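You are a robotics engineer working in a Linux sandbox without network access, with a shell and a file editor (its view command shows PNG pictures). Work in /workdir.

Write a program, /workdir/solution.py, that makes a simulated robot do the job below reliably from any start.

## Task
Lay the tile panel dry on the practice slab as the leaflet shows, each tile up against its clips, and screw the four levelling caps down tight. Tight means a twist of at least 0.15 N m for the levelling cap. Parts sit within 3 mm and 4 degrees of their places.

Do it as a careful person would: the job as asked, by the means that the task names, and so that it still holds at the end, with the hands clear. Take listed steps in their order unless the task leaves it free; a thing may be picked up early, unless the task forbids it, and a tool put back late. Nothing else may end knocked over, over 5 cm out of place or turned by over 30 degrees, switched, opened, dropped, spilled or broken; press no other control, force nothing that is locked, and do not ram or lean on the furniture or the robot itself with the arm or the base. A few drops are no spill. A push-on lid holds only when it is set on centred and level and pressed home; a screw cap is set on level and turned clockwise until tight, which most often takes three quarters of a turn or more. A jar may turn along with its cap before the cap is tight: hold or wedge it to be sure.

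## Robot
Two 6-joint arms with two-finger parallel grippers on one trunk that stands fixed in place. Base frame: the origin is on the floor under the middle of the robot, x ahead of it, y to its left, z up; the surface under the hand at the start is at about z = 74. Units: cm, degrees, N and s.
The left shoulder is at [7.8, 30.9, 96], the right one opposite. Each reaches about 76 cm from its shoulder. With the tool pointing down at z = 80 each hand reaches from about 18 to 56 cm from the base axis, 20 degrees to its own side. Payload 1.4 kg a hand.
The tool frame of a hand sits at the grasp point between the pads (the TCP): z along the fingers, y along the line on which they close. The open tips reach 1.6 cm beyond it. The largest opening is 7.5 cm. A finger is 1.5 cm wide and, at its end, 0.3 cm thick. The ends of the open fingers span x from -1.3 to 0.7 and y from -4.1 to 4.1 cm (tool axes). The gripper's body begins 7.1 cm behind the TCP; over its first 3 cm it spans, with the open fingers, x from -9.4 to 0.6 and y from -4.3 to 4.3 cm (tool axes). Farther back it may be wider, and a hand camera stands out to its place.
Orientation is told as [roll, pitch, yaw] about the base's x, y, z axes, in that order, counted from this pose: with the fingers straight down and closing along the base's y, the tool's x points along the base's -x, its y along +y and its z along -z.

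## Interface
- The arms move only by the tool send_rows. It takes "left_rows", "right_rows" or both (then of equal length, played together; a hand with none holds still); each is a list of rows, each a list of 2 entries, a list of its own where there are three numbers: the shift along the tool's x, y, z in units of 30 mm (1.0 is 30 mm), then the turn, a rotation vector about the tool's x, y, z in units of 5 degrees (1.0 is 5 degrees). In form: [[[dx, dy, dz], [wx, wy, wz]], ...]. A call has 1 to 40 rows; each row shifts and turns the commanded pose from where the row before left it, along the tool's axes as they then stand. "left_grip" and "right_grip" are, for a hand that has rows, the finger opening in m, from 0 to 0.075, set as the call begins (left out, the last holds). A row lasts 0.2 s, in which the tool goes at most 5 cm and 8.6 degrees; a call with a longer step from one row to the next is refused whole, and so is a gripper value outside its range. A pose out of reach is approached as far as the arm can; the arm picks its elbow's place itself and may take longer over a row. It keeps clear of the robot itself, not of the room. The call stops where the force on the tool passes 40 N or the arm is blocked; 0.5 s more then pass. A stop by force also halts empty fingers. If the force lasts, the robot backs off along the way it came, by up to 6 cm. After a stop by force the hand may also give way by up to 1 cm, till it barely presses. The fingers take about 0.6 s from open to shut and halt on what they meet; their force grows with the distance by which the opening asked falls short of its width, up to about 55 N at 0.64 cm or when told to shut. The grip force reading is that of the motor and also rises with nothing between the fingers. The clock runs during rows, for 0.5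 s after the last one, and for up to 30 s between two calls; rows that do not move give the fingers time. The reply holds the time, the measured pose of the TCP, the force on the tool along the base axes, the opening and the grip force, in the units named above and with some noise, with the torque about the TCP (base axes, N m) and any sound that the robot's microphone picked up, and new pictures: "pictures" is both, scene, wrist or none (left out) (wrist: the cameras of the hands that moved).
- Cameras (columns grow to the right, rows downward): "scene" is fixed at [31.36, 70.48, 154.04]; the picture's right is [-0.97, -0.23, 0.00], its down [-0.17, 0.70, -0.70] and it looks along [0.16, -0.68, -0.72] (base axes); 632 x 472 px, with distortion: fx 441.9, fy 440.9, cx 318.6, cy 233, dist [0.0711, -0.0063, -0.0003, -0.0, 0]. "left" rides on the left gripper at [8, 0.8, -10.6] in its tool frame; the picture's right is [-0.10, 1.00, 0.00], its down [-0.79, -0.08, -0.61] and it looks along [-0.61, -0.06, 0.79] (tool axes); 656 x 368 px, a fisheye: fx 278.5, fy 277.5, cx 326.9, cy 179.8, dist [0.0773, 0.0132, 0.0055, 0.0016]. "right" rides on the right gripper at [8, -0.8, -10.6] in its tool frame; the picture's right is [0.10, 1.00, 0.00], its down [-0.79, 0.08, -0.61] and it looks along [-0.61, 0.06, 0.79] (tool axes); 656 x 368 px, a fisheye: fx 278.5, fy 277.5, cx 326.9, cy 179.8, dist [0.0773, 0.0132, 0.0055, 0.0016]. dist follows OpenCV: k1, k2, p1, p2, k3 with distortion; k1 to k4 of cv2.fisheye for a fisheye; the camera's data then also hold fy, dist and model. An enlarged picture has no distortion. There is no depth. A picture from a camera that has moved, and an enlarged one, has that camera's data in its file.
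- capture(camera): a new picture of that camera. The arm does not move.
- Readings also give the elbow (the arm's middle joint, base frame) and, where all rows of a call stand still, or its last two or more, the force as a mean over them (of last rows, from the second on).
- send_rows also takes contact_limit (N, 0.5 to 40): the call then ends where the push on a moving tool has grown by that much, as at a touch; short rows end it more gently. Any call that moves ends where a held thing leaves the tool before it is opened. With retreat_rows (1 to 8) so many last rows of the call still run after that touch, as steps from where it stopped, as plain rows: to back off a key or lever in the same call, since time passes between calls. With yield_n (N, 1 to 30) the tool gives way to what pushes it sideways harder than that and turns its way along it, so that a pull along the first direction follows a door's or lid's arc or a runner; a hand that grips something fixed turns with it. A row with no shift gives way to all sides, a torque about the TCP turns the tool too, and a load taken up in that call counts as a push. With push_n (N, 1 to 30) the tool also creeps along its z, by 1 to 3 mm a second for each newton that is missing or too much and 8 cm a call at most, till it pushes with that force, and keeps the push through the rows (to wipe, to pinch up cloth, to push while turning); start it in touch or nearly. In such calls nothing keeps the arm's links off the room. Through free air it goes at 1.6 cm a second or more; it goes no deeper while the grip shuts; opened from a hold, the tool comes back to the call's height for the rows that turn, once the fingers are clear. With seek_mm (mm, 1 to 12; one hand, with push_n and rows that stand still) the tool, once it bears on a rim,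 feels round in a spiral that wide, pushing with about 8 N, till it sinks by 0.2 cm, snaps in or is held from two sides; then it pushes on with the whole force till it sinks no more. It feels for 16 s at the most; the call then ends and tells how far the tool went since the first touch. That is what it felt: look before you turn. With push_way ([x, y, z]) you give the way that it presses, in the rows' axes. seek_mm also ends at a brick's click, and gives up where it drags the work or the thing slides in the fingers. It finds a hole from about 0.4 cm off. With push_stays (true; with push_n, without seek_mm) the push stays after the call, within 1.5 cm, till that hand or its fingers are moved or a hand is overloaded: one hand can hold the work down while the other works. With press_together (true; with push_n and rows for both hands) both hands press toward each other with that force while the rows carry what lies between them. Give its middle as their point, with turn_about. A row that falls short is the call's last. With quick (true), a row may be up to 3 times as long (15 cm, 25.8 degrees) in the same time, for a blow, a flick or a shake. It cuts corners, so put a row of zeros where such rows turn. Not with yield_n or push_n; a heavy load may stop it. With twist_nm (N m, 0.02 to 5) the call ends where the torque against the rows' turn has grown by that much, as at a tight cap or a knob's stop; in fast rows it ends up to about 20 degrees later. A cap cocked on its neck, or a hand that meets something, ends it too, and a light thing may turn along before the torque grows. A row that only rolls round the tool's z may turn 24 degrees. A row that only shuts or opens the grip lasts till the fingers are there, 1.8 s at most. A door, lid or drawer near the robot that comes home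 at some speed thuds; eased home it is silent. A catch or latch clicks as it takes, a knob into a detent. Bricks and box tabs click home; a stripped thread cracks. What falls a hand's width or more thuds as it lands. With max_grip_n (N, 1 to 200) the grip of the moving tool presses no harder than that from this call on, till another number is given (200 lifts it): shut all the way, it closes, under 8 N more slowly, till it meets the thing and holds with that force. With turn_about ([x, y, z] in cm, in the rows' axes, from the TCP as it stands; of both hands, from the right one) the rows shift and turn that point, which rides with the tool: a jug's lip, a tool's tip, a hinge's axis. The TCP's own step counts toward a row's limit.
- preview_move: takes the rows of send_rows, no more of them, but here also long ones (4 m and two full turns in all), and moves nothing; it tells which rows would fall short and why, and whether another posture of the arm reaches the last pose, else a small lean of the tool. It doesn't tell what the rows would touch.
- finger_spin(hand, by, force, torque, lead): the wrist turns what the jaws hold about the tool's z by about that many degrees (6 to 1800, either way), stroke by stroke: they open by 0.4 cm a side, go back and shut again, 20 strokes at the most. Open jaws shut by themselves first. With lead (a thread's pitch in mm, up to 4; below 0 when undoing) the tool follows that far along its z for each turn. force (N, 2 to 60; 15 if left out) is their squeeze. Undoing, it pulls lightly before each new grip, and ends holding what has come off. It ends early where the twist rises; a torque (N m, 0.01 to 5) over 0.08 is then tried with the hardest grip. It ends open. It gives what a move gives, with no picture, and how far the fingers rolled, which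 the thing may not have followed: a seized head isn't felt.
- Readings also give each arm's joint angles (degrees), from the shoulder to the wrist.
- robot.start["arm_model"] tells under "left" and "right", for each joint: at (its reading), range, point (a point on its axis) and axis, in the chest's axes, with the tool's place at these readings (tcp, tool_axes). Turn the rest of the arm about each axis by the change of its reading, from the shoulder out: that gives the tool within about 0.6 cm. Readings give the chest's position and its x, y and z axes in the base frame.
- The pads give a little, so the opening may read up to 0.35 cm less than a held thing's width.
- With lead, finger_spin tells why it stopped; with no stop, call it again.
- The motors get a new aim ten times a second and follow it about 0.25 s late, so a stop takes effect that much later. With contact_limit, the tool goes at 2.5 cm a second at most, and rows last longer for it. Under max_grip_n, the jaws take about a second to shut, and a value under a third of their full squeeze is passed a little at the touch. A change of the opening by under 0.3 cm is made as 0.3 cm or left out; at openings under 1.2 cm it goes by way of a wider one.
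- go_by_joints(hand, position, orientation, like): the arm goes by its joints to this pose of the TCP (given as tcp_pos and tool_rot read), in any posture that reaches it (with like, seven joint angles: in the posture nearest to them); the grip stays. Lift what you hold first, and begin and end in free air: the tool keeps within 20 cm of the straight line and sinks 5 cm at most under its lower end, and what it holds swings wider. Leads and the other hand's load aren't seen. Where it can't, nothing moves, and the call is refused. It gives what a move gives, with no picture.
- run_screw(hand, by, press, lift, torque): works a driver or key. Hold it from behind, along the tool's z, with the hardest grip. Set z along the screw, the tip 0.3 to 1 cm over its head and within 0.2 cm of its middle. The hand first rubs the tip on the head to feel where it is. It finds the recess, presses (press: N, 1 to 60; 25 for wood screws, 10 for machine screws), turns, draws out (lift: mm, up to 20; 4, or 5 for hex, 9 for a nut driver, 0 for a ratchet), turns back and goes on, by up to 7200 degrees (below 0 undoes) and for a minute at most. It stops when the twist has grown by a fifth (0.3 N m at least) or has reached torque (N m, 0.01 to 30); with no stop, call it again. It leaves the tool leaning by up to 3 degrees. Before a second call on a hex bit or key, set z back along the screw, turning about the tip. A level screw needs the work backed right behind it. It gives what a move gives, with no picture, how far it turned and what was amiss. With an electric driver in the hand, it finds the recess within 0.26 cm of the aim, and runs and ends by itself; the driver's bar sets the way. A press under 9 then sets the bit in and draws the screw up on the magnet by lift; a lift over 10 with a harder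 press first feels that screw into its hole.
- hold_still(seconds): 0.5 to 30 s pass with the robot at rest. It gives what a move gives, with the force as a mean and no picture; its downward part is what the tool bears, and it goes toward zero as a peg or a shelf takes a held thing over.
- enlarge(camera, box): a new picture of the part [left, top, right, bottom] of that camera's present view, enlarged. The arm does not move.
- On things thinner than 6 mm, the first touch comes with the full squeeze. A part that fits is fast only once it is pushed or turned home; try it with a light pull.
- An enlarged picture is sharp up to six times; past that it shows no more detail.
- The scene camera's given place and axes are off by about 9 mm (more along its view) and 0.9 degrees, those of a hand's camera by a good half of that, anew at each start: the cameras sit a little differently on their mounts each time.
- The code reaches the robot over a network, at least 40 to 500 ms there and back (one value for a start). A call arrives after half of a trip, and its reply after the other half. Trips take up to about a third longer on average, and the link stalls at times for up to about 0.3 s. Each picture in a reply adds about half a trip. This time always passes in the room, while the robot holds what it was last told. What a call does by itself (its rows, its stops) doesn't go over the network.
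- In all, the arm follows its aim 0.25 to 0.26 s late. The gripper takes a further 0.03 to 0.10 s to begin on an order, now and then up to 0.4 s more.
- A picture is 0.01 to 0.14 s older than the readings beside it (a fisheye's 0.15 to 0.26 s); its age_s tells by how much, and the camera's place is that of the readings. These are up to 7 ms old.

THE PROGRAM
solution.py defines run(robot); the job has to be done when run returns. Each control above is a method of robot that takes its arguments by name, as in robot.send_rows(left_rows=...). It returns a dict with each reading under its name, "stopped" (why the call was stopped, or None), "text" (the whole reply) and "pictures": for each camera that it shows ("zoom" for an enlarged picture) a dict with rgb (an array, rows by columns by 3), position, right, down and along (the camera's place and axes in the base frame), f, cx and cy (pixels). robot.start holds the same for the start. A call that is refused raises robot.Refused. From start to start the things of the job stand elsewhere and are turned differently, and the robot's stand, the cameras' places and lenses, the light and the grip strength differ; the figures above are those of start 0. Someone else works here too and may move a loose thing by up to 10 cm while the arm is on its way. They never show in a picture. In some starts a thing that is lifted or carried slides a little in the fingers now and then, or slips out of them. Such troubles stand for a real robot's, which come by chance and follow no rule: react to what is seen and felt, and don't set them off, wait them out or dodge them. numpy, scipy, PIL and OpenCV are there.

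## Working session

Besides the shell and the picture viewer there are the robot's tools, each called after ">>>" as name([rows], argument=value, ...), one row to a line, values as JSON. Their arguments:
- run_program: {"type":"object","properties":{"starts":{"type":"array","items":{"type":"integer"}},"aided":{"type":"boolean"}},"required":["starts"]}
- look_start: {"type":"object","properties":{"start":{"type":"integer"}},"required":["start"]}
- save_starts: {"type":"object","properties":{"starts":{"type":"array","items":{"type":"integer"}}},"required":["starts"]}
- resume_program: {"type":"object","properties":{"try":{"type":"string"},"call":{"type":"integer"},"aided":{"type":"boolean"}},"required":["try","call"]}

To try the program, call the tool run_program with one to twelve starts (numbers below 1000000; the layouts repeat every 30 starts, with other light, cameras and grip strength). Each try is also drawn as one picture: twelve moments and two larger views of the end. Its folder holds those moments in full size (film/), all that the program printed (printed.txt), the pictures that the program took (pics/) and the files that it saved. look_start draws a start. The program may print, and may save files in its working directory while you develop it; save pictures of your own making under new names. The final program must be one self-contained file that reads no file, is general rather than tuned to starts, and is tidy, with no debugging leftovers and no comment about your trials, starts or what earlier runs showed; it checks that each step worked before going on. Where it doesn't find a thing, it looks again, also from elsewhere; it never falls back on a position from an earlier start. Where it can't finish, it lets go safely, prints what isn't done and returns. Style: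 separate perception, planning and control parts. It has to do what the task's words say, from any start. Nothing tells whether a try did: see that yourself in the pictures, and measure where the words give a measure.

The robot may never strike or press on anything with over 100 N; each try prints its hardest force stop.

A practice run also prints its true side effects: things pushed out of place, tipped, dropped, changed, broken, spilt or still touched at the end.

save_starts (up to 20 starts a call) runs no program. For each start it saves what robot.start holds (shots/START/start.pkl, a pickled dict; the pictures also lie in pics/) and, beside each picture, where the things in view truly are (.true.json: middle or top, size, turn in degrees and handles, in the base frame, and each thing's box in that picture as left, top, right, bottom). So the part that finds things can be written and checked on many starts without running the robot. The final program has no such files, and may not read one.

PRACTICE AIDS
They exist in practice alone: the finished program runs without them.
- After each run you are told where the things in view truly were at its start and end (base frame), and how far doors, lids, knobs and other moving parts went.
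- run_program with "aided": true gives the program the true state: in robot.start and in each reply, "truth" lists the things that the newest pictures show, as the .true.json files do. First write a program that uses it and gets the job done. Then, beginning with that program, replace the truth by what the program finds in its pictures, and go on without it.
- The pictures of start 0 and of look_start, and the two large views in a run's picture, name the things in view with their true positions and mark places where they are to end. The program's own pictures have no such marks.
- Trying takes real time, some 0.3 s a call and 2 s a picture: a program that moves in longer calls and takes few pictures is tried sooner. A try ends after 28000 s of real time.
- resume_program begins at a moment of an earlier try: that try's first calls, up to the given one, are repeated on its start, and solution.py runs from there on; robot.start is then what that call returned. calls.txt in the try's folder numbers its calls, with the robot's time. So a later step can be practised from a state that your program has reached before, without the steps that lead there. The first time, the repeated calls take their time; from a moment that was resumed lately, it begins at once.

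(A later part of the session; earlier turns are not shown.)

```bash
cd /workdir/dev/src; cat 90_job.py 82_hands.py
```

```text
# =============================================================================
# The job
# =============================================================================

MOST_TRIES, MOST_ROUNDS = 16, 4
PUSH_OPENING, HIGHEST_TIGHT_CAP, FALL_RANGE = 6.8, 0.65, 13.0


def tightening_order(cap):
    """A turning cap drags the tiles under it along. Of the two caps on an outer row's
    middle tile, the one that drags it toward its clips comes first."""
    x, y = cap.pose[:2, 3]
    return x, -x * y


class Job:
    """Works through the leaflet's steps, and goes back to whatever is found out of its place."""

    def __init__(self, robot):
        self.hands, self.refused = Hands(robot), robot.Refused
        self.scene, self.steps = self.hands.scene, leaflet_steps()
        self.places = [place for step in self.steps for place in step]
        self.caps = sorted(self.steps[-1], key=tightening_order)

    def attempt(self, action, *arguments, times=1):
        """Carries out an action. Where the robot stops or refuses it, or a fit breaks down,
        the hands are lifted clear before the next time."""
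        for _ in range(times):
            try:
                return action(*arguments)
            except (Stopped, self.refused, np.linalg.LinAlgError):
                print(f"#{REC.n} STOPPED in {action.__name__}:", __import__("sys").exc_info()[1])  # DEV
                self.hands.recover()
        return None

    def get_ready(self, arm):
        if not self.hands.find_slab(arm):
            return False
        self.hands.calibrate(arm)
        self.hands.survey(arm)
        return True

    def loose(self, kind):
        """The loose parts of a kind; if one of them lies on the slab, that one."""
        parts = [part for part in self.scene.parts if part.kind is kind and not part.placed]
        return [part for part in parts if over_slab(part.centre)] or parts

    def route_to(self, place):
        parts = [self.hands.held] if self.hands.held else self.loose(place.kind)
        return best_route(self.hands.arms, parts, self.scene, place) if parts else None

    def next_place(self):
        """The open place of the earliest step; of several, the one that is begun or else the hardest to serve."""
        for step in self.steps:
            places = [place for place in step if place.part is None]
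            if places:
                begun = [place for place in places if place.tries]
                return begun[0] if begun else max(places, key=lambda place: getattr(self.route_to(place), "cost", 0))
        return None

    def find_missing(self):
        """Looks for the parts that are not where they were, and checks what they may have fallen on."""
        while self.scene.missing and self.hands.held is None:
            part = self.scene.missing[-1]
            print(f"#{REC.n} looking for", part.kind.name, part.centre)  # DEV
            point = np.array([*part.centre[:2], 0.0])
            self.hands.search_round(point, part.kind)
            self.scene.missing.remove(part)
            self.review([place for place in self.places if norm(place.pose[:3, 3] - point) < FALL_RANGE])

    def carry(self, route, tries=3):
        """Takes a part along one leg of a route; with no tries at its place, aside.
        Gives the put, or None if that has not worked."""
        hands = self.hands
        if hands.held is None:
            pick = hands.approach(route)
            if pick is None:
                print(f"#{REC.n} {route.place.name}: no pick after the approach", route.part in self.scene.parts)  # DEV
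                return None
            print(f"#{REC.n} {route.place.name}: {pick.arm.hand} {desc(pick.tool)} cost {route.cost:.1f} lean {lean_of(route.part.pose):.0f}")  # DEV
            if not hands.take(route.part, pick):
                return None
            hands.measure_grip(pick.arm)
        return hands.set_down(route, hands.busy[0], tries)

    def push_home(self, place, part, sits):
        """Pushes a tile up to its clips if there is a gap. Gives whether it was pushed.
        Tight caps are loosened for that only if the gap is wide or the tile does not sit."""
        gap, clamps = place.gap(part), [cap for cap in self.caps if cap.tight and cap.borders(place)]
        if gap < (LARGEST_CLAMPED_GAP if sits and clamps else LARGEST_GAP):
            return False
        for cap in clamps:
            self.loosen(cap)
        point = place.pose[:3, 3] + place.outward * (2.5 + gap) - Y_AXIS * np.sign(place.pose[1, 3])
        push = plan_push(self.hands.arms, Terrain(self.scene.parts), point, -place.outward, PUSH_OPENING, (0.3, 0.95))
        print(f"  #{REC.n} push {gap:.2f}", push and (push.arm.hand, desc(push.tool), round(push.cost, 1)))  # DEV
        if push is not None:
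            self.hands.push(push, gap)
            part.pose = place.pose
        return push is not None

    def confirm(self, place, part, from_here=False):
        """Checks that a part sits in its place, and pushes it there if that is all it lacks."""
        sits = self.hands.inspect(place, part, from_here)
        for _ in range(2):
            if sits is None or not self.push_home(place, part, sits):
                break
            sits = self.hands.inspect(place, part, True)
        place.part, part.placed, place.faulty = part if sits else None, bool(sits), False
        if not sits:
            place.rejections, place.disturbed, place.tight = place.rejections + 1, True, False
        if not sits: print(f"#{REC.n} NOT SEATED", place.name, sits)  # DEV
        if sits is None:
            self.scene.lose(part)

    def is_clamped(self, place, part):
        """Whether a part lies about at its place, where it is screwed on or has a cap over it."""
        error = place.error(part)
        if place.kind is CAP:
            return norm(error[:2]) < 1 and error[2] < THREAD_LENGTH - 0.35
        return norm(error[:2]) < 2 and any(cap.part and cap.borders(place) for cap in self.caps)

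    def clearing_route(self, part):
        """A route for a loose part that keeps the fingers from another one, if there is such a part."""
        skin = apply(part.pose, part.kind.shape.skin[0])
        for other, place in itertools.product(self.scene.others(part), self.places):
            wanted = not other.placed and place.part is None and place.kind is other.kind
            if wanted and other.distance(skin).min() < 1.5:
                route = best_route(self.hands.arms, [other], self.scene, place)
                if not self.is_clamped(place, other) and route.pick() is not None:
                    return route
        return None

    def get_at(self, place, part):
        """Deals with a part that can't be taken: clears the way to it, or else looks at it again."""
        print(f"#{REC.n} no pick for", place.name, part.centre, lean_of(part.pose))  # DEV
        if not self.is_clamped(place, part) and (route := self.clearing_route(part)) is not None:
            self.carry(route, 0)
        elif norm(place.error(part)[:3]) > 2:
            self.scene.lose(part)
        elif place.rejections < 4:
            self.confirm(place, part)
        else:
            place.part, place.faulty, part.placed = part, True, True

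    def serve(self, place):
        """One try at a place."""
        route = self.route_to(place)
        if route is None:
            print(f"#{REC.n} no part for", place.name)  # DEV
            if not self.hands.search_round(place.pose[:3, 3], place.kind):
                place.tries += MOST_TRIES // 3
            return
        part, free_hand = route.part, self.hands.held is None
        if free_hand and place.admits(part):
            self.confirm(place, part)
        elif free_hand and (self.is_clamped(place, part) or route.pick() is None):
            self.get_at(place, part)
        elif (put := self.carry(route)) is not None and put.is_final:
            self.confirm(place, part, True)

    def is_hemmed_in(self, place):
        """A clip under a tile, and a tile between two others, can't move and hardly shows."""
        tiles = sum(other.kind.sort == "tile" and other.borders(place) for other in self.places if other.part)
        return tiles >= {"clip": 1, "tile": 2}.get(place.kind.sort, math.inf)

    def review(self, places):
        """Checks that parts still sit in their places."""
        for place in sorted(places, key=lambda place: place.pose[1, 3] * -self.hands.busy[0].side):
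            if place.part is not None and not self.is_hemmed_in(place):
                print(f"#{REC.n} review", place.name)  # DEV
                self.attempt(self.confirm, place, place.part, times=3)

    def lay(self):
        """Fills the open places. Gives whether it has filled them all."""
        while True:
            self.attempt(self.find_missing, times=3)
            place = self.next_place()
            if place is None or place.tries >= MOST_TRIES:
                return place is None
            REC.checkpoint(self)  # DEV
            place.tries += 1
            self.attempt(self.serve, place)
            if place.disturbed and self.hands.held is None and (place.part is not None or place.tries % 3 == 0):
                place.disturbed = False
                self.review([other for other in self.places if other.borders(place)])

    def stroke_for(self, cap):
        return plan_stroke(self.hands.arms, self.scene.parts, cap.pose[:3, 3])

    def loosen(self, cap):
        if (stroke := self.stroke_for(cap)) is not None:
            print(f"#{REC.n} loosen", cap.name)  # DEV
            cap.tight = False
            self.hands.unscrew(stroke, cap.part)

    def tighten(self, cap):
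        """Screws a cap tight and checks that it is down on the tiles.
        One that has jammed higher up, as a look from elsewhere bears out, is freed."""
        if (stroke := self.stroke_for(cap)) is None:
            return
        print(f"#{REC.n} tighten {cap.name}: {stroke.arm.hand} {stroke.angle} {desc(stroke.tool)} cost {stroke.cost:.1f} h {stroke.height_of(cap.part):.2f}")  # DEV
        tight = self.attempt(self.hands.screw, stroke, cap.part)
        for from_here in (True, False):
            self.confirm(cap, cap.part, from_here)
            cap.tight = bool(tight and cap.part)
            if not cap.tight or stroke.height_of(cap.part) < HIGHEST_TIGHT_CAP:
                return
        self.loosen(cap)

    def tighten_all(self):
        for cap in self.caps * 3:
            if cap.part is not None and not cap.tight:
                REC.checkpoint(self)  # DEV
                self.attempt(self.tighten, cap)

    def undone(self):
        return [place for place in self.places if place.part is None or (place.kind is CAP and not place.tight)]

    def work(self):
        """Setting the caps on may jolt the outer tiles and tightening may drag them, so a review follows each."""
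        for _ in range(MOST_ROUNDS):
            if not self.undone() or not self.lay():
                break
            REC.checkpoint(self)  # DEV
            self.review([place for place in self.places if place.outward is not None])
            if self.lay():
                self.tighten_all()
                REC.checkpoint(self)  # DEV
                self.review([place for place in self.places if place.kind is not CAP])

    def finish(self):
        """Empties the hand, tightens any cap that has been left loose, and tells what has not been done."""
        if self.hands.held is not None:
            self.attempt(self.hands.let_go)
        self.tighten_all()
        for arm in list(self.hands.busy):
            self.attempt(self.hands.park, arm, times=3)
        faults = [place.name + (" is not tight" if place.part else " is not in place") for place in self.undone()]
        faults += [place.name + " does not seem to sit well" for place in self.places if place.faulty]
        print("Not done: " + "; ".join(faults) + "." if faults else "The panel is laid and its caps are tight.")


def run(robot):
    job = Job(robot)
    if all(job.attempt(job.get_ready, arm, times=3) for arm in job.hands.arms):
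        job.work()
    job.finish()


# =============================================================================
# Control: taking a part, setting it down, pushing it, turning a cap
# =============================================================================

GRIP_FORCE = {"tile": 45, "trim": 50, "clip": 30, "cap": 25}
WEIGHT = {"tile": 1.1, "trim": 0.4, "clip": 0.03, "cap": 0.1}
HIGHEST_RELEASE = {"tile": 0.34, "trim": 0.42, "clip": 0.42}
DOWN_FORCE, SLIDE_FORCE, PUSH_FORCE, SCREW_FORCE = 1.2, 0.8, 1.0, 1.0
SCREW_SQUEEZE, SNUG_TWIST, TIGHT_TWIST = 55, 0.08, 0.21
RUNNING_SPEED, TIGHTENING_SPEED, TIGHTENING_ANGLE = 1.9, 0.19, 24


class Hands(Lookout):
    """What the hands do with the parts. overruns counts how often the held part has missed its guides."""

    overruns = 0

    def approach(self, route):
        """Brings a hand over a part and looks at it from there. Gives the pick, if the part is there beyond doubt.
        Each look may favour another pick, so the hand is ever less ready to change."""
        part, pick = route.part, route.pick()
        for loyalty in (1.0, 3.0, 9.0):
            if pick is None:
                break
            begun = pick
            self.travel(pick.arm, pick_hover(pick.tool), WIDEST_OPENING if pick.opening < 4 else pick.opening)
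            self.scene.update(self.look(pick.arm, apply(part.pose, part.kind.shape.corners)))
            print(f"   #{REC.n} hover credit {part.credit:.2f}", part.centre, part in self.scene.parts)  # DEV
            if part not in self.scene.parts or part.credit < 0.58 - 0.04 * len(self.scene.letdowns_at(part)):
                self.scene.note_letdown(part, pick.arm.hand, pick.tool)
                self.scene.lose(part)
                break
            pick = route.renew(begun, loyalty)
            if pick is not None and pick.is_near(begun):
                return pick
        return None

    @staticmethod
    def _close_in(arm, tool):
        """Repeats the end of a move while the arm has stuck short of it. Gives whether it has got there."""
        for _ in range(2):
            if np.all(np.abs(twist_between(tool, arm.tool)[:3]) < (0.3, 0.3, 0.18)):
                break
            arm.glide([tool], 0.3)
        print("   at", _, twist_between(tool, arm.tool))  # DEV
        return norm(twist_between(tool, arm.tool)[:3]) < 0.7

    def holds(self, arm, grip):
        return 0.08 < arm.opening and -0.45 < arm.opening - grip.width < 0.6

    def take(self, part, pick):
        """Takes a part from its hover. Gives whether the hand holds it; till it does, the try counts as a letdown."""
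        arm = pick.arm
        self.scene.note_letdown(part, arm.hand, pick.tool)
        arm.glide([backed_off(pick.tool, 3.2), backed_off(pick.tool, 1.0), pick.tool], (1.0, 0.9, 0.5), pick.opening)
        arrived = self._close_in(arm, pick.tool)
        if arrived:
            arm.grip(0.0, max_grip_n=GRIP_FORCE[part.kind.sort])
        print("   width", arm.opening, pick.grip.width)  # DEV
        if arrived and self.holds(arm, pick.grip):
            self.scene.letdowns.pop()
            self.held, self.grip = part, grip_made(part, pick, arm.tool, arm.opening)
            self.taken, self.overruns = self.grip, 0
            arm.load = WEIGHT[part.kind.sort], apply(inverse(self.grip.tool), part.kind.shape.centre)
        else:
            arm.grip(pick.opening)
        arm.glide([backed_off(arm.tool, 3.0)], 0.8)
        return self.held is not None

    def measure_grip(self, arm):
        """Looks how the part sits in the hand. Gives by how far its corners differ from what was thought."""
        part, corners = self.held, self.held.kind.shape.corners
        look = self.look(arm, apply(arm.tool @ inverse(self.grip.tool), corners))
        if not self.holds(arm, self.grip):
            raise Stopped("the part has slipped out")
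        thought = part.pose = look.tool @ inverse(self.grip.tool)
        found, slid = find_in_hand(part.kind, look.tool @ inverse(self.taken.tool), look, self.scene.others(part))
        if found is not None:
            part.pose, self.grip = found, Grip(inverse(found) @ look.tool, self.grip.width)
            self.taken = self.grip if slid else self.taken
        print(f"   #{REC.n} grip", found is not None, "SLID" * slid, twist_between(inverse(look.tool) @ thought, inverse(self.grip.tool)), look.anchored)  # DEV
        REC.note(tag="grip", kind=part.kind.name, pose=part.pose, guess=thought)  # DEV
        return np.linalg.norm(apply(part.pose, corners) - apply(thought, corners), axis=1).max()

    def bring(self, route, arm, aside):
        """Carries the held part to over where it is to be set down. Gives the put, if there is one."""
        for _ in range(3):
            put = route.put(arm, self.grip, aside)
            if put is None:
                break
            self.travel(arm, put.poses[0] @ self.grip.tool)
            if self.measure_grip(arm) < 0.6:
                break
        return put

    def descend(self, arm, put):
        """Lowers the held part in stages till it touches down. Gives False if it comes to rest too high."""
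        touch, height = put.poses[1], put.way.height
        corners = self.held.kind.shape.corners
        print("   hover", twist_between(put.poses[0], self.held.pose))  # DEV
        for level in np.linspace(height, -0.2, 2 + int(height / 1.3))[1:]:
            arm.glide([shifted(touch, UP * level) @ self.grip.tool], 0.4)
            heights = (apply(arm.tool @ inverse(self.grip.tool), corners) - apply(touch, corners))[:, 2]
            rise = heights.max() - max(level, 0)
            print(f"   level {level:.1f} rise {rise:.2f}", twist_between(shifted(touch, UP * max(level, 0)), arm.tool @ inverse(self.grip.tool)))  # DEV
            if rise > (1.0 if not put.is_final else 0.6 if level > 0 else 0.48):
                return False
        return True

    def slide(self, arm, stage, goal):
        """Pushes the held part down and up against its guides. Gives by how much its bearing point misses its mark.
        A part that has run past its guides may sit higher in the hand than it seems, and is aimed lower."""
        point = apply(inverse(goal @ self.grip.tool), stage.point)
        aim = shifted(goal, 0.12 * stage.push - (0.1 + 0.3 * min(self.overruns, 2)) * UP)
        force = SLIDE_FORCE * stage.push - DOWN_FORCE * UP
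        for _ in range(4):
            arm.glide([aim @ self.grip.tool], 0.2 if stage.push.any() else 1.2, press=(force, point))
            miss, yaw = apply(arm.tool, point) - stage.point, twist_between(goal @ self.grip.tool, arm.tool)[5]
            beyond = miss * stage.push
            print("   slide", force, "miss", miss, twist_between(goal @ self.grip.tool, arm.tool)[3:])  # DEV
            if not stage.push.any() or beyond.max() > 0.5 or (beyond.min() > -0.08 and abs(yaw) < 0.9):
                break
            force = force + 0.7 * stage.push * (beyond < -0.08)
            aim = turned_about(aim, -UP * yaw * 0.8 * (abs(yaw) > 0.6), stage.point)
        return miss

    def guide_in(self, arm, stage, goal):
        """Slides the held part on to a stage. Gives False if it runs well past its guides, or if a tile
        is caught short of them or tips in the fingers."""
        miss = self.slide(arm, stage, goal)
        beyond = miss * stage.push
        if beyond.max() > 0.75:
            self.overruns += 1
            return False
        return self.held.kind.sort != "tile" or (beyond.min() > -0.11 and miss[2] > -0.4)

    def seat(self, arm, put, leeway):
        """Takes the held part along its way. Gives whether it is to be let go where it has got to:
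        low enough, and within some leeway of its guides."""
        stages = zip(put.way.stages[1:], put.poses[2:])
        if not self.descend(arm, put):
            return False
        if put.way.binds:
            with contextlib.suppress(Stopped):
                for stage, goal in stages:
                    self.slide(arm, stage, goal)
            return True
        if not all(self.guide_in(arm, stage, goal) for stage, goal in stages):
            return False
        if not put.is_final:
            return True
        self.measure_grip(arm)
        print("   seen", twist_between(put.poses[-1], self.held.pose))  # DEV
        miss = twist_between(put.poses[-1], self.held.pose)[:3]
        return miss[2] < HIGHEST_RELEASE[self.held.kind.sort] and np.abs(miss * put.way.stages[-1].push).max() < leeway

    def set_down(self, route, arm, tries):
        """Carries the held part on and lets go of it; after that many tries at its place, on a spare spot.
        A miss that keeps coming back is likely an error of sight, so the leeway grows from try to try.
        Gives the put, or None if the part is still held."""
        for count in range(tries + 2):
            put = self.bring(route, arm, aside=count >= tries)
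            if put is None:
                continue
            print(f"  #{REC.n} put", put.is_final, desc(put.poses[-1] @ self.grip.tool), round(put.cost, 1), put.way.stages[-1].push)  # DEV
            if self.seat(arm, put, 0.45 + 0.17 * count):
                self.release(arm, put.way.rest)
                return put
            route.place.disturbed |= put.is_final
            arm.relax()
            arm.glide([shifted(arm.tool, UP * put.way.height)], 0.5)
        return None

    def release(self, arm, rest):
        """Lets go of the held part, which should come to rest at that pose, and backs off."""
        part, grip = self.held, self.grip
        self.held = self.grip = arm.load = None
        part.pose, part.spread = rest, spread_of(0.15, 1.5)
        terrain = Terrain(self.scene.others(part))
        gap = min((RELEASE_GAP, 0.4, 0.7),
                  key=lambda gap: terrain.crowding(arm.tool[None], grip.width, grip.opening(gap))[0] - gap)
        self._withdraw(arm, grip.opening(gap))

    @staticmethod
    def _withdraw(arm, opening):
        arm.relax()
        arm.grip(opening)
        arm.glide([backed_off(arm.tool, 1.5), backed_off(arm.tool, 5.0)], (0.5, 1.2))
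        arm.grip(WIDEST_OPENING)

    def let_go(self):
        """Sets the held part down on whatever lies under it."""
        arm, part = self.busy[0], self.held
        hanging = arm.tool @ inverse(self.grip.tool)
        drop = Terrain(self.scene.others(part)).gaps(hanging[None], part.kind.shape.skin[0], (0.0,))[0][0]
        with contextlib.suppress(Stopped):
            arm.glide([shifted(arm.tool, -UP * drop)], 0.5)
        self.release(arm, arm.tool @ inverse(self.grip.tool))

    def push(self, push, distance):
        """Pushes a part over that distance, up to its stop."""
        arm = push.arm
        start, end = (shifted(push.tool, push.direction * way) for way in (-PUSH_RUN_UP, distance + 0.1))
        self.travel(arm, shifted(start, UP * 2.5), push.opening)
        self.look(arm)
        arm.glide([start], 0.5)
        if self._close_in(arm, start):
            arm.glide([push.tool], 0.25)
            for strength in PUSH_FORCE * np.array([1.0, 1.8, 2.6]):
                arm.glide([end], 0.2, press=(push.direction * strength, UP * FINGER_TIP))
                print("   pushed", strength, twist_between(end, arm.tool))  # DEV
                if twist_between(arm.tool, end)[:3] @ push.direction < 0.2:
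                    break
            arm.relax()
        back = shifted(arm.tool, -push.direction * 0.5)
        arm.glide([back, shifted(back, UP * 4.5)], (0.4, 1.2))
        arm.grip(WIDEST_OPENING)

    def _reach_round(self, stroke, angle, height):
        """Brings the open jaws round a cap."""
        self.travel(stroke.arm, backed_off(stroke.at(angle, height), 3.0), stroke.opening)
        self.look(stroke.arm)
        stroke.arm.glide([stroke.at(angle, height)], 0.7)

    @staticmethod
    def _turn(stroke, start, end, height, speed, twist):
        """Grips a cap anew at one angle of a stroke and turns it to another, or till it withstands a twist (N m).
        The hand bears down, so that the cap does not pull its clip out of the pocket.
        Gives how far it has turned, and whether it has met that twist."""
        arm, press, running = stroke.arm, (-UP * SCREW_FORCE, stroke.grip_point), speed > TIGHTENING_SPEED
        back = stroke.arc(stroke.angle_of(arm.tool), start, height)
        arm.glide(back, RUNNING_SPEED, stroke.opening, max_grip_n=SCREW_SQUEEZE)
        arm.cancel_drift(6)
        try:
            arm.glide(stroke.arc(start, end, height, THREAD_PITCH), speed, 0.0, press,
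                      surge=2.0 * running, max_grip_n=SCREW_SQUEEZE, twist_nm=twist)
        except Stopped as stop:
            print(f"   #{REC.n} h {height:.2f} twist {twist:.2f} met after {stroke.angle_of(arm.tool) - start:.1f}", str(stop)[:60])  # DEV
            if "torque" not in str(stop):
                raise
            return stroke.angle_of(arm.tool) - start, True
        print(f"   #{REC.n} h {height:.2f} twist {twist:.2f} Mz {arm.moment[2]:.2f} w {arm.opening}", twist_between(stroke.at(end, height - THREAD_PITCH * (end - start) / 360), arm.tool))  # DEV
        if not running or abs(end - stroke.angle_of(arm.tool)) > 1.5:
            arm.relax()
        return end - start, False

    def _tighten(self, stroke, height):
        """Turns a cap slowly till it withstands the full twist from the outset. Gives False if it still runs freely."""
        start, free_turns = (stroke.angle - TIGHTENING_ANGLE) / 2, 0
        for _ in range(6):
            turned, met = self._turn(stroke, start, start + TIGHTENING_ANGLE, height, TIGHTENING_SPEED, TIGHT_TWIST)
            free_turns += not met
            if (met and turned < 6) or free_turns == 2:
                break
        return met

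    def screw(self, stroke, cap):
        """Runs a cap down till it is snug, and then tightens it. Gives whether it has got tight."""
        height, snug_twist, tight = stroke.height_of(cap), SNUG_TWIST, False
        self._reach_round(stroke, 0, height)
        for _ in range(math.ceil((height + 0.6) / THREAD_PITCH * 360 / stroke.angle) + 1):
            speed = RUNNING_SPEED if height > 0.3 else RUNNING_SPEED / 2
            turned, snug = self._turn(stroke, 0, stroke.angle, height, speed, snug_twist)
            height -= THREAD_PITCH * turned / 360
            cap.pose = flat_pose(stroke.foot + UP * max(height, 0.0))
            if snug:
                snug_twist = min(1.3 * snug_twist, 0.15)
                if tight := self._tighten(stroke, height):
                    break
        self._withdraw(stroke.arm, stroke.opening)
        return tight

    def unscrew(self, stroke, cap):
        """Loosens a cap by one stroke."""
        height = stroke.height_of(cap)
        self._reach_round(stroke, stroke.angle, height)
        self._turn(stroke, stroke.angle, 0, height, RUNNING_SPEED, 4 * TIGHT_TWIST)
        self._withdraw(stroke.arm, stroke.opening)

    def recover(self):
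        """After a stop: notes whether the held part has slipped out, and lifts the hands clear."""
        for arm in self.busy:
            with contextlib.suppress(Stopped):
                arm.relax()
            if self.held is not None and not self.holds(arm, self.grip):
                self.held.pose = arm.tool @ inverse(self.grip.tool)
                self.scene.lose(self.held)
                self.held = self.grip = arm.load = None
            with contextlib.suppress(Stopped):
                if self.held is None:
                    arm.grip(arm.opening + 0.6)
                arm.glide([backed_off(arm.tool, 3.0)], 0.8)
```

```bash
cd /workdir/dev/src; cat 00_head.py 20_things.py 55_scene.py
```

```text
"""Lays a dry tile panel on the practice slab and screws its levelling caps tight."""

import contextlib
import functools
import itertools
import math
from dataclasses import dataclass

import cv2
import numpy as np
from scipy import linalg, ndimage
from scipy.spatial import ConvexHull
from scipy.spatial.transform import Rotation


# =============================================================================
# The things of the job. The work frame lies on the middle of the slab's top, with x across the
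# slab away from the robot and y along it. A part's frame lies in the middle of its underside.
# =============================================================================

SLAB_HALF = (11.54, 17.555)
TABLE_Z, BOARD_Z = -2.2, -1.0
SLAB_Z_IN_BASE, BACK_OF_BENCH = 76.2, 15.5
ROW_PITCH, TILE_PITCH = 5.36, 10.36
POCKET_HALF, POCKET_DEPTH = (1.553, 1.849), 0.2
GROOVE_HALF, GROOVE_DEPTH, GROOVE_Y = (7.925, 0.534), 0.3, 15.996
POCKETS = [(i * ROW_PITCH / 2, j * TILE_PITCH / 2) for i in (1, -1) for j in (1, -1)]
GROOVES = [(0.0, GROOVE_Y), (0.0, -GROOVE_Y)]
TILE_THICKNESS, STRAP_TOP, CAP_HEIGHT = 1.0, 3.12, 3.4
THREAD_LENGTH, THREAD_PITCH = 1.25, 0.3


def over_slab(points, margin=0.0):
    return (np.abs(points[..., :2]) < np.add(SLAB_HALF, margin)).all(axis=-1)


def rim(centre, half, around_hollow):
    """The four lines round an oblong on the slab's top, each with the direction off that top."""
    corners = np.array(oblong(*half, 0.0, centre))
    sides = zip(corners, np.roll(corners, -1, axis=0))
    return [(a, b, unit(np.cross(UP, b - a)) * (1 if around_hollow else -1)) for a, b in sides]


def slab_shape():
    lines = rim((0.0, 0.0), SLAB_HALF, False)
    lines += [line for centre in POCKETS for line in rim(centre, POCKET_HALF, True)]
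    lines += [line for centre in GROOVES for line in rim(centre, GROOVE_HALF, True)]
    return Shape([block(*SLAB_HALF, TABLE_Z, 0.0)], 0.5, lines)


def clip_shape():
    strap = Solid(oblong(0.145, 0.73, 0.19) + oblong(0.145, 0.73, 2.86) + oblong(0.04, 0.52, STRAP_TOP))
    rib = Solid(oblong(1.31, 0.14, 0.19) + oblong(1.31, 0.14, 0.62) + oblong(1.31, 0.02, 0.8))
    return Shape([block(1.5, 1.8, 0.0, 0.17), strap, rib], 0.3)


def loop(corners, facing, outward, solid):
    """Marks round a face; the faces next to it look outward, or inward round a hole."""
    corners = np.array(corners)
    return [(a, b, facing, unit(unit(np.cross(b - a, UP)) * outward + facing * (outward < 0)), solid)
            for a, b in zip(corners, np.roll(corners, -1, axis=0))]


def cap_shape():
    flange = Solid(ring(1.88, 0.0) + ring(1.88, 0.49) + ring(1.31, 1.08))
    body = Solid(ring(1.32, 1.08) + ring(1.32, CAP_HEIGHT))
    marks = (loop(ring(0.77, CAP_HEIGHT, 12), UP, -1, 1) + loop(ring(0.8, 0.35, 12), -UP, -1, 0)
             + loop(ring(1.88, 0.49), UP, 1, 0))
    return Shape([flange, body], 0.4, marks=marks)


def tile_shape():
    solid = Solid(oblong(2.37, 4.87, 0.0) + oblong(2.5, 5.0, 0.13) + oblong(2.5, 5.0, 0.92) + oblong(2.42, 4.92, 1.0))
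    return Shape([solid], 0.5, marks=loop(oblong(2.47, 4.97, 0.97), UP, 1, 0))


def trim_shape():
    solid = Solid(oblong(7.765, 0.415, 0.0) + oblong(7.85, 0.5, 0.085)
                  + oblong(7.85, 0.5, 1.25) + oblong(7.85, 0.45, 1.3))
    return Shape([solid], 0.17, most_points=32)


@dataclass(eq=False)
class Kind:
    """A kind of thing. Its colours are blobs in the space of log(r/g), log(b/g) and the log of
    the brightness, all against the slab's grey: each is a middle and three widths.
    growth tells by how many pixels its outline usually looks too wide."""
    name: str
    sort: str
    shape: Shape
    colours: list
    growth: float = 0.0

    def glare(self):
        """The blobs on the way from its colour to white, where a face mirrors a light."""
        middle = np.array(self.colours[0][0])
        widths = (0.045, 0.06, 0.2) + np.abs(middle) * (0.08, 0.08, 0.0)
        return [(middle + share * ((0.0, 0.0, 0.2) - middle), widths) for share in (0.25, 0.5, 0.75, 1.0)]


TILE_SHAPE = tile_shape()
SLAB = Kind("slab", "slab", slab_shape(), [((0, 0, -0.1), (0.12, 0.12, 0.45))])
WHITE = Kind("white tile", "tile", TILE_SHAPE, [((0.0, 0.015, 0.13), (0.04, 0.07, 0.15)),
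                                                ((0.07, -0.1, -0.35), (0.035, 0.05, 0.2))])
GREEN = Kind("green tile", "tile", TILE_SHAPE, [((-0.33, -0.12, -0.7), (0.08, 0.06, 0.35)),
                                                ((-0.16, -0.05, -0.25), (0.04, 0.04, 0.15))], -0.8)
BLACK = Kind("black tile", "tile", TILE_SHAPE, [((0.01, 0.01, -0.85), (0.035, 0.05, 0.25))], -0.35)
TRIM = Kind("edge trim", "trim", trim_shape(),
            [((0.2, -0.6, -0.35), (0.04, 0.07, 0.3)), ((0.38, -0.9, -0.8), (0.06, 0.15, 0.3))])
CLIP = Kind("levelling clip", "clip", clip_shape(), [((0.24, -1.55, -0.55), (0.06, 0.3, 0.4)),
                                                    ((0.1, -0.95, -0.15), (0.05, 0.15, 0.25))])
CAP = Kind("levelling cap", "cap", cap_shape(), [((1.1, -0.17, -0.95), (0.17, 0.13, 0.4)),
                                                ((1.0, -0.1, -1.9), (0.17, 0.13, 0.3))])
STOCK = {CLIP: 4, CAP: 4, GREEN: 4, WHITE: 4, BLACK: 1, TRIM: 2}


@dataclass(eq=False)
class Part:
    kind: Kind
    pose: np.ndarray
    spread: np.ndarray = None
    credit: float = 0.0
    placed: bool = False

    @property
    def centre(self):
        return apply(self.pose, self.kind.shape.centre)

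    def distance(self, points):
        return self.kind.shape.distance(apply(inverse(self.pose), points))


# A finger in the tool frame, with y counted outward from its pad. Its sections, from the tip on,
# are z, least x, greatest x and thickness; its outline is the one that the hand's camera sees.
FINGER_TIP = 1.46
FINGER_SECTIONS = [(FINGER_TIP, -0.6, 0.6, 0.28), (-1.4, -3.1, 0.6, 0.76), (-4.0, -6.0, 0.6, 1.9),
                   (-4.7, -9.4, 0.6, 2.2), (-6.6, -9.4, 0.6, 2.5)]
FINGER_OUTLINE = [(-3.98, 0.148, -2.53), (-1.86, 0.004, -0.15), (-0.557, 0.0, 1.297), (-0.228, 0.003, 1.336),
                  (0.488, 0.006, 1.342), (0.598, 0.234, 1.339), (0.567, 0.311, 1.155), (0.581, 0.759, -1.403),
                  (0.603, 1.46, -3.12)]
WIDEST_OPENING = 7.5


@functools.lru_cache(maxsize=64)
def hand_shape(opening):
    """The gripper with its fingers that far open, in the tool frame."""
    def corners(side, z, least, greatest, thickness):
        return [(x, side * (opening / 2 + y), z) for x in (least, greatest) for y in (0, thickness)]

    fingers = [Solid(corners(side, *a) + corners(side, *b))
               for side in (1, -1) for a, b in zip(FINGER_SECTIONS, FINGER_SECTIONS[1:])]
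    return Shape(fingers + [block(5.1, 4.3, -10.1, -6.1, (-4.4, 0.0))], 0.4)


def open_fingers(opening):
    lines = []
    for side in (1, -1):
        points = (np.array(FINGER_OUTLINE) + Y_AXIS * opening / 2) * (1, side, 1)
        outward = [-side * Y_AXIS] * 4 + [UP] + [side * Y_AXIS] * 3
        lines += zip(points, points[1:], outward)
    shape = Shape([block(2.0, opening / 2, -3.0, 1.4)], 0.15, lines)
    return Kind("fingers", "hand", shape, [((0, 0, -1.5), (0.2, 0.2, 0.5))])


WORK_AREA = np.array([(-22.5, -58.0), (23.0, 56.0)])
FARTHEST_SIGHT, FARTHEST_CHECK = 48.0, 33.0
FOUND = []  # DEV
RESTING_TURNS = {"tile": [(0, 0, 0)], "trim": [(0, 0, 0), (90, 0, 0)]}
LEANING_TURNS = {"tile": [(0, roll, 0) for roll in (25, -25, 48, -48, 72, -72)] + [(22, 0, 0), (-22, 0, 0)],
                 "trim": [(45, 0, 0), (-45, 0, 0)]}
COMPASS = np.array(ring(1.0, 0.0))[:, :2]
SURE_CREDIT = 0.75


def colour_match(part, look, others, glare=False):
    """How well the colours suit the part where it should show, and the share of it that shows."""
    points, normals = part.kind.shape.skin
    points = apply(part.pose, points)
    facing = (unit(look.eye[:3, 3] - points) * (normals @ part.pose[:3, :3].T)).sum(axis=1)
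    points, facing = points[facing > 0], facing[facing > 0]
    view, seen = look.views[0], look.in_camera(points)
    weights = facing * (view.shows(seen) & ~look.hidden(points, others))
    alike = likeness(part.kind.colours + part.kind.glare * glare, view.colours(view.project(seen)[None])[0])
    return float(alike @ weights / max(weights.sum(), 1e-6)), float(weights.sum() / facing.sum())


def sight_spread(look, point, across, along, turns):
    """A spread that is widest along the line of sight to a point."""
    sight = unit(point - look.eye[:3, 3])
    spread = spread_of(across, turns)
    spread[:3, :3] += np.outer(sight, sight) * along ** 2
    return spread


def leant(kind, guess, leans):
    """A pose turned about the part's middle by each of some rotation vectors, in the part's axes."""
    return [guess @ turned_about(np.eye(4), lean, kind.shape.centre) for lean in leans]


def flat_guesses(kind, look):
    """Poses at which a tile or a trim may lie, from where its colour fills an oblong of its size.
    For each such patch the level poses come first, then the leaning ones."""
    half = kind.shape.corners.max(axis=0)
    low = np.maximum(WORK_AREA[0] - 5, look.eye[:2, 3] - 36)
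    high = np.minimum(WORK_AREA[1], look.eye[:2, 3] + 36)
    top = TopView(look, low, high, BOARD_Z + min(half[2], 0.5 + half[:2].min() / 5), 0.3)
    alike, scores = likeness(kind.colours, top.colours), []
    yaws = np.arange(0, 180, 9 if kind.sort == "tile" else 4)
    for yaw in yaws:
        inside, share = top.mean(alike, half[:2], yaw)
        around, _ = top.mean(alike, half[:2] + 1.2, yaw, hole=tuple(half[:2] + 0.5))
        scores.append((inside - 0.8 * around) * np.minimum(share / 0.6, 1))
    for guess in top.peaks(scores, yaws, 1.2, 0.25, 8):
        guess[2, 3], sight = BOARD_Z, guess[:3, 3] - look.eye[:3, 3]
        rises = (1.0, 2.0) if over_slab(guess[:3, 3], 1.0) else (0.0, -1.2)
        poses = [shifted(guess, sight * rise / sight[2]) for rise in rises]
        level = [p for upright in poses for p in leant(kind, upright, RESTING_TURNS[kind.sort])]
        leaning = leant(kind, shifted(poses[0], sight * 0.7 / sight[2]), LEANING_TURNS[kind.sort])
        yield ([(p, sight_spread(look, p[:3, 3], 0.4, 0.8, turns)) for p in level for turns in ((2, 2, 3), (9, 9, 4))],
               [(p, sight_spread(look, p[:3, 3], 0.6, 1.2, (9, 9, 5))) for p in leaning])


@functools.cache
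def attitudes(kind):
    """Rotations in which a clip or a cap may rest, with a penalty for the less common ones."""
    spins = np.arange(0, 180, 15) if kind is CLIP else [0]
    leans = (0, 18, 34, 65, 90, 110) if kind is CLIP else (0, 18, 36, 65, 99, 180)
    rows = [(turn(UP * way) @ turn(X_AXIS * lean) @ turn(UP * spin), 0.04 * (lean > 0) + 0.03 * (lean > 40))
            for lean in leans for way in (range(0, 360, 20) if lean % 180 else [0]) for spin in spins]
    return columns(rows)


def blobs(kind, look, known):
    """The sight lines of each patch of a kind's colour that no known part explains."""
    view = look.views[0]
    pixels = np.argwhere(ndimage.binary_opening(likeness(kind.colours, view.image) > 0.4))[:, ::-1]
    rays = view.rays(pixels) @ look.eye[:3, :3].T
    ranges = (BOARD_Z - look.eye[2, 3]) / np.minimum(rays[:, 2], -1e-3)
    points = look.eye[:3, 3] + rays * ranges[:, None]
    on_bench = ((points[:, :2] > WORK_AREA[0]) & (points[:, :2] < WORK_AREA[1] + 3)).all(axis=1)
    fresh = on_bench & (ranges < FARTHEST_SIGHT)
    fresh[fresh] = ~look.hidden(points[fresh] + 3 * rays[fresh], known)
    mask = np.zeros(view.image.shape[:2], bool)
    mask[pixels[fresh, 1], pixels[fresh, 0]] = True
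    labels = ndimage.label(mask)[0][pixels[:, 1], pixels[:, 0]]
    areas = np.bincount(labels, (ranges / view.focal[0]) ** 2)
    for label in np.flatnonzero((areas > 4) & (areas < 45)):
        patch = rays[labels == label]
        if label and areas[label] < 19:
            yield patch
        if label and areas[label] > 15:
            along = (patch - patch.mean(axis=0)) @ np.linalg.svd(patch - patch.mean(axis=0), full_matrices=False)[2][0]
            yield from np.array_split(patch[np.argsort(along)], max(2, round(areas[label] / 12)))


def lump_guesses(kind, look, known):
    """Poses at which a clip or a cap may rest, from how well their outlines suit a patch of colour."""
    rotations, penalties = attitudes(kind)
    corners = (kind.shape.corners - kind.shape.centre) @ rotations.transpose(0, 2, 1)
    for rays in blobs(kind, look, known):
        sight = unit(rays.mean(axis=0))
        plane = np.linalg.svd(sight[None])[2][1:]
        rough = (BOARD_Z + 1.0 - look.eye[2, 3]) / sight[2]
        patch = (rays @ plane.T / (rays @ sight)[:, None] @ COMPASS.T).max(axis=0) + 0.3 / look.views[0].focal[0]
        outlines = (corners @ plane.T / (1 + corners @ sight / rough)[..., None] @ COMPASS.T).max(axis=1)
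        sizes = np.clip(outlines.mean(axis=1) / patch.mean(), rough - 2.5, rough + 2.5)
        misfits = patch * sizes[:, None] - outlines
        shifts = misfits @ COMPASS / (len(COMPASS) / 2)
        costs = np.sqrt(((misfits - shifts @ COMPASS.T) ** 2).mean(axis=1)) + penalties + 0.02 * np.abs(sizes - rough)
        upright, lying = np.flatnonzero(penalties == 0), np.flatnonzero(rotations[:, 2, 2] < 0.1)
        guesses = []
        for i in dict.fromkeys([*upright[np.argsort(costs[upright])[:2]], *np.argsort(costs)[:4],
                                *lying[np.argsort(costs[lying])[:2]]]):
            centre = look.eye[:3, 3] + sight * sizes[i] + shifts[i] @ plane
            turns = (7, 7, 7) if penalties[i] else (2, 2, 7)
            guesses.append((pose(centre - rotations[i] @ kind.shape.centre, rotations[i]),
                            sight_spread(look, centre, 0.2, 0.8, turns)))
        yield guesses, []


def unrest(part, others):
    """A penalty for a pose in which a part can hardly be at rest: afloat, sunk in or out of balance."""
    points = apply(part.pose, np.r_[part.kind.shape.skin[0], part.kind.shape.corners])
    lean, near = lean_of(part.pose), [other for other in others if norm(other.centre - part.centre) < 12]
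    props = np.min([thing.distance(points) for thing in [Part(SLAB, np.eye(4)), *near]], axis=0)
    if over_slab(points).any() or props.min() < 0.3:
        gaps = np.minimum(props, np.maximum(points[:, 2] - BOARD_Z, np.minimum(points[:, 2] - TABLE_Z, 0)))
        borne = points[gaps < max(gaps.min(), 0) + 0.4] - part.centre
        fault = abs(gaps.min()) + max(-(borne[:, :2] @ COMPASS.T).max(axis=0).min(), 0) / 2
    else:
        fault = min(abs(points[:, 2].min() - level) for level in ((TABLE_Z,) if 8 < lean < 50 else (TABLE_Z, BOARD_Z)))
    unusual = lean > 8 or points[:, 2].min() < (TABLE_Z + BOARD_Z) / 2
    on_edge = part.kind is TRIM and 0.35 < abs(part.pose[2, 1]) < 0.94
    return 0.04 * unusual + 0.1 * on_edge + min(0.25 * max(0.0, fault - 0.3) ** 2, 0.3)


def settle(part):
    """Refines the pose of a part that seems to lie flat on something by taking it that it does."""
    axes = part.pose[:3, :3].T * np.sign(part.pose[2, :3])[:, None]
    lean = turn_between(axes[axes[:, 2].argmax()], UP)
    if norm(lean) > 5:
        return
    corners = apply(turned_about(part.pose, lean, part.centre), part.kind.shape.corners)
    levels = (0.0, TILE_THICKNESS) if over_slab(part.centre) else (TABLE_Z, BOARD_Z)
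    drop = min(np.array(levels) - corners[:, 2].min(), key=abs)
    spread = spread_at(part.spread, part.centre - part.pose[:3, 3])
    gain = spread[:, 2:5] @ np.linalg.inv(spread[2:5, 2:5] + np.diag([0.15 + max(0.0, abs(drop) - 0.5), 0.4, 0.4]) ** 2)
    twist = gain @ (drop, *lean[:2])
    part.pose = shifted(turned_about(part.pose, twist[3:], part.centre), twist[:3])


def find_in_hand(kind, guess, look, others):
    """The pose of a held part, if it shows, and whether the part has slid from where it was thought to be.
    The pads leave it little room but to shift and turn between them; the plainest account that fits is taken."""
    usual = (1.0, 0.8, 1.0) if kind is TRIM else (1.5, 3.0, 1.5)
    turned = (1.5, 12, 1.5) if kind.sort in ("trim", "tile") else (8, 15, 5)
    fits = []
    for shifts, turns in ((0.2, 0.09, 0.15), usual), ((0.6, 0.12, 0.5), usual), ((0.7, 0.12, 0.7), turned):
        spread = spread_at(spread_of(shifts, turns, look.tool[:3, :3]), guess[:3, 3] - look.tool[:3, 3])
        fit = fit_shape(kind, guess, spread, look, others)
        if not fits or fit.holds(max(fits[-1].agreement + 0.1, 0.62), 0.2):
            fits.append(fit)
        if fits[-1].agreement > 0.82:
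            break
    return fits[-1].pose if fits[-1].holds(0.6, 0.2) else None, len(fits) > 1


def overlap(one, other):
    return other.distance(apply(one.pose, one.kind.shape.skin[0])).min() < -0.45 or norm(one.centre - other.centre) < (
        0.8 if TRIM in (one.kind, other.kind) else 2.0)


@dataclass
class Letdown:
    """A try at a part that has come to nothing: where the part seemed to be, and how which hand went for it."""
    kind: Kind
    centre: np.ndarray
    hand: str
    tool: np.ndarray


class Scene:
    """The parts, as far as they have been seen, and those that are not where they were thought to be."""

    def __init__(self):
        self.parts, self.missing, self.letdowns = [], [], []

    def others(self, part):
        return [other for other in self.parts if other is not part]

    def lose(self, part):
        self.parts = self.others(part)
        self.missing = [other for other in self.missing if other is not part] + [part]

    def note_letdown(self, part, hand, tool):
        self.letdowns.append(Letdown(part.kind, part.centre, hand, tool))

    def letdowns_at(self, part):
        return [letdown for letdown in self.letdowns
                if letdown.kind is part.kind and norm(letdown.centre - part.centre) < 1.5]

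    def standing(self, part):
        """How far a part is believed in: by its looks, less the tries at it that came to nothing."""
        return 2.0 if part.placed else part.credit - 0.05 * len(self.letdowns_at(part))

    def lacking(self, standing=-math.inf):
        return [kind for kind, count in STOCK.items()
                if sum(part.kind is kind and self.standing(part) >= standing for part in self.parts) < count]

    @staticmethod
    def judge(kind, guess, spread, look, others, least_shown=0.35, scope=1.0, glare=True):
        """Fits a part. Its credit tells how well edges and colours bear it out; it has none if too little shows."""
        fit = fit_shape(kind, guess, spread, look, others, scope)
        part = Part(kind, fit.pose, fit.spread)
        colour, shown = colour_match(part, look, others, glare)
        part.credit = fit.agreement * min(1.0, 0.3 + colour) * (min(fit.seen, shown) > least_shown)
        return part

    def _best_of(self, kind, guesses, look, others):
        """The best of the parts fitted from some guesses. What is seen from afar counts for less."""
        trials = [self.judge(kind, guess, spread, look, others, 0.55, glare=False) for guess, spread in guesses]
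        for trial in trials:
            trial.credit -= unrest(trial, others) + 0.012 * max(norm(trial.centre - look.eye[:3, 3]) - 30, 0)
        return max(trials, key=lambda trial: trial.credit)

    def _take_up(self, found):
        """Takes up a part that has been found, unless one that is believed in more lies there.
        With its kind complete, it has to be clearly better than the most doubtful one, which it replaces."""
        rivals = [part for part in self.parts if overlap(found, part)]
        if any(found.credit <= self.standing(part) + 0.2 * (part.kind is not found.kind) for part in rivals):
            return
        part = next((part for part in rivals if part.kind is found.kind), found)
        fellows = [other for other in self.parts if other.kind is found.kind and other not in rivals]
        if len(fellows) >= STOCK[found.kind]:
            rivals.append(min(fellows, key=self.standing))
            if self.standing(found) < self.standing(rivals[-1]) + 0.12:
                return
        part.pose, part.spread, part.credit = found.pose, found.spread, found.credit
        self.parts = [other for other in self.parts if other not in rivals] + [part]
        settle(part)

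    def search(self, kind, look, thorough=False):
        """Takes up the parts of a kind that show and are not known yet, or not for sure.
        A thorough search also reckons with unlikely poses."""
        def known():
            return [part for part in self.parts if part.kind is not kind or self.standing(part) >= SURE_CREDIT]

        lumpy = kind in (CLIP, CAP)
        for likely, unlikely in lump_guesses(kind, look, known()) if lumpy else flat_guesses(kind, look):
            others = known()
            if any(overlap(Part(kind, likely[0][0]), part) for part in others if part.kind is kind):
                continue
            best = self._best_of(kind, likely, look, others)
            if thorough and unlikely and best.credit < 0.85 and colour_match(best, look, others)[0] > 0.5:
                best = max(best, self._best_of(kind, unlikely, look, others), key=lambda trial: trial.credit)
            far_edge = WORK_AREA[1] if lumpy else (BACK_OF_BENCH - 1.0, WORK_AREA[1, 1])
            FOUND.append(best)  # DEV
            on_bench = (best.centre[:2] > WORK_AREA[0]).all() and (best.centre[:2] < far_edge).all()
            if on_bench and best.credit > (0.4 if lumpy else 0.6):
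                self._take_up(best)

    def measure(self, part, starts, looks, least_shown):
        """Fits a part to some looks together. Each start is a guess, its spread and the share of that to be
        searched; a later one has to fit clearly better. Gives the best fit and its credit in each look."""
        others, best, best_credits, best_score = self.others(part), None, None, -math.inf
        for guess, spread, scope in starts:
            trial, credits = Part(part.kind, guess, spread), []
            for look in looks:
                widened = trial.spread + spread_of(0.03, 0.2)
                step = self.judge(part.kind, trial.pose, widened, look, others, least_shown, scope)
                credits.append(step.credit)
                trial = step if step.credit > 0.6 else trial
            score = np.mean(np.square(credits)) - unrest(trial, others)
            if score > best_score + 0.07:
                best, best_credits, best_score = trial, credits, score
            if best_score > 0.66:
                break
        return best, best_credits

    def recheck(self, part, look):
        """Measures a known part again, if the look shows it well enough. Gives False if it is plainly gone."""
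        others = self.others(part)
        colour, shown = colour_match(part, look, others)
        if norm(part.centre - look.eye[:3, 3]) > FARTHEST_CHECK or shown < 0.45:
            return True
        starts = [(part.pose, part.spread + spread, 1.0) for spread in (spread_of(0.14, 0.8), spread_of(0.5, 5.0))]
        trial, (credit,) = self.measure(part, starts, [look], 0.2)
        credit -= unrest(trial, others)
        if credit > min(SURE_CREDIT, part.credit) - 0.08:
            part.pose, part.spread = trial.pose, trial.spread
            settle(part)
        part.credit += (credit - part.credit) * 0.6
        return part.credit > 0.3 and (credit > 0.4 or colour > 0.45)

    def refine(self, part, guess, level, looks):
        """Measures a part by some close looks, searching ever farther from a guess. With several looks,
        or if it has sat in its place, a pose in which it lies level is tried first.
        Gives the credits of the looks that show it."""
        starts = [(*level, 0.3)] * (len(looks) > 1 or part.placed)
        starts += [(guess, spread_of(0.25, 2.5), scope) for scope in (0.3, 1.0)]
        rolls = [X_AXIS * roll for roll in ((0, 45, -45, 90) if part.kind is TRIM else (0,))]
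        starts += [(leaning, spread_of(0.5, 5.0), 1.0) for leaning in leant(part.kind, guess, rolls)]
        trial, credits = self.measure(part, starts, looks, 0.25)
        if max(credits) > 0.6:
            part.pose, part.spread = trial.pose, trial.spread
        return [credit for credit in credits if credit > 0.6]

    def is_gone(self, part, look):
        """Whether a look plainly shows other colours where a part should be."""
        colour, shown = colour_match(part, look, self.others(part), glare=True)
        return shown > 0.3 and colour < 0.4

    def update(self, look, sought=None):
        """Measures the loose parts in view, and searches for what is gone, lacking or in doubt,
        and thoroughly for a kind that is sought."""
        for part in [part for part in self.parts if not part.placed and not self.recheck(part, look)]:
            self.lose(part)
        for kind in STOCK:
            if kind is sought or kind in self.lacking(SURE_CREDIT):
                self.search(kind, look, kind is sought)
```

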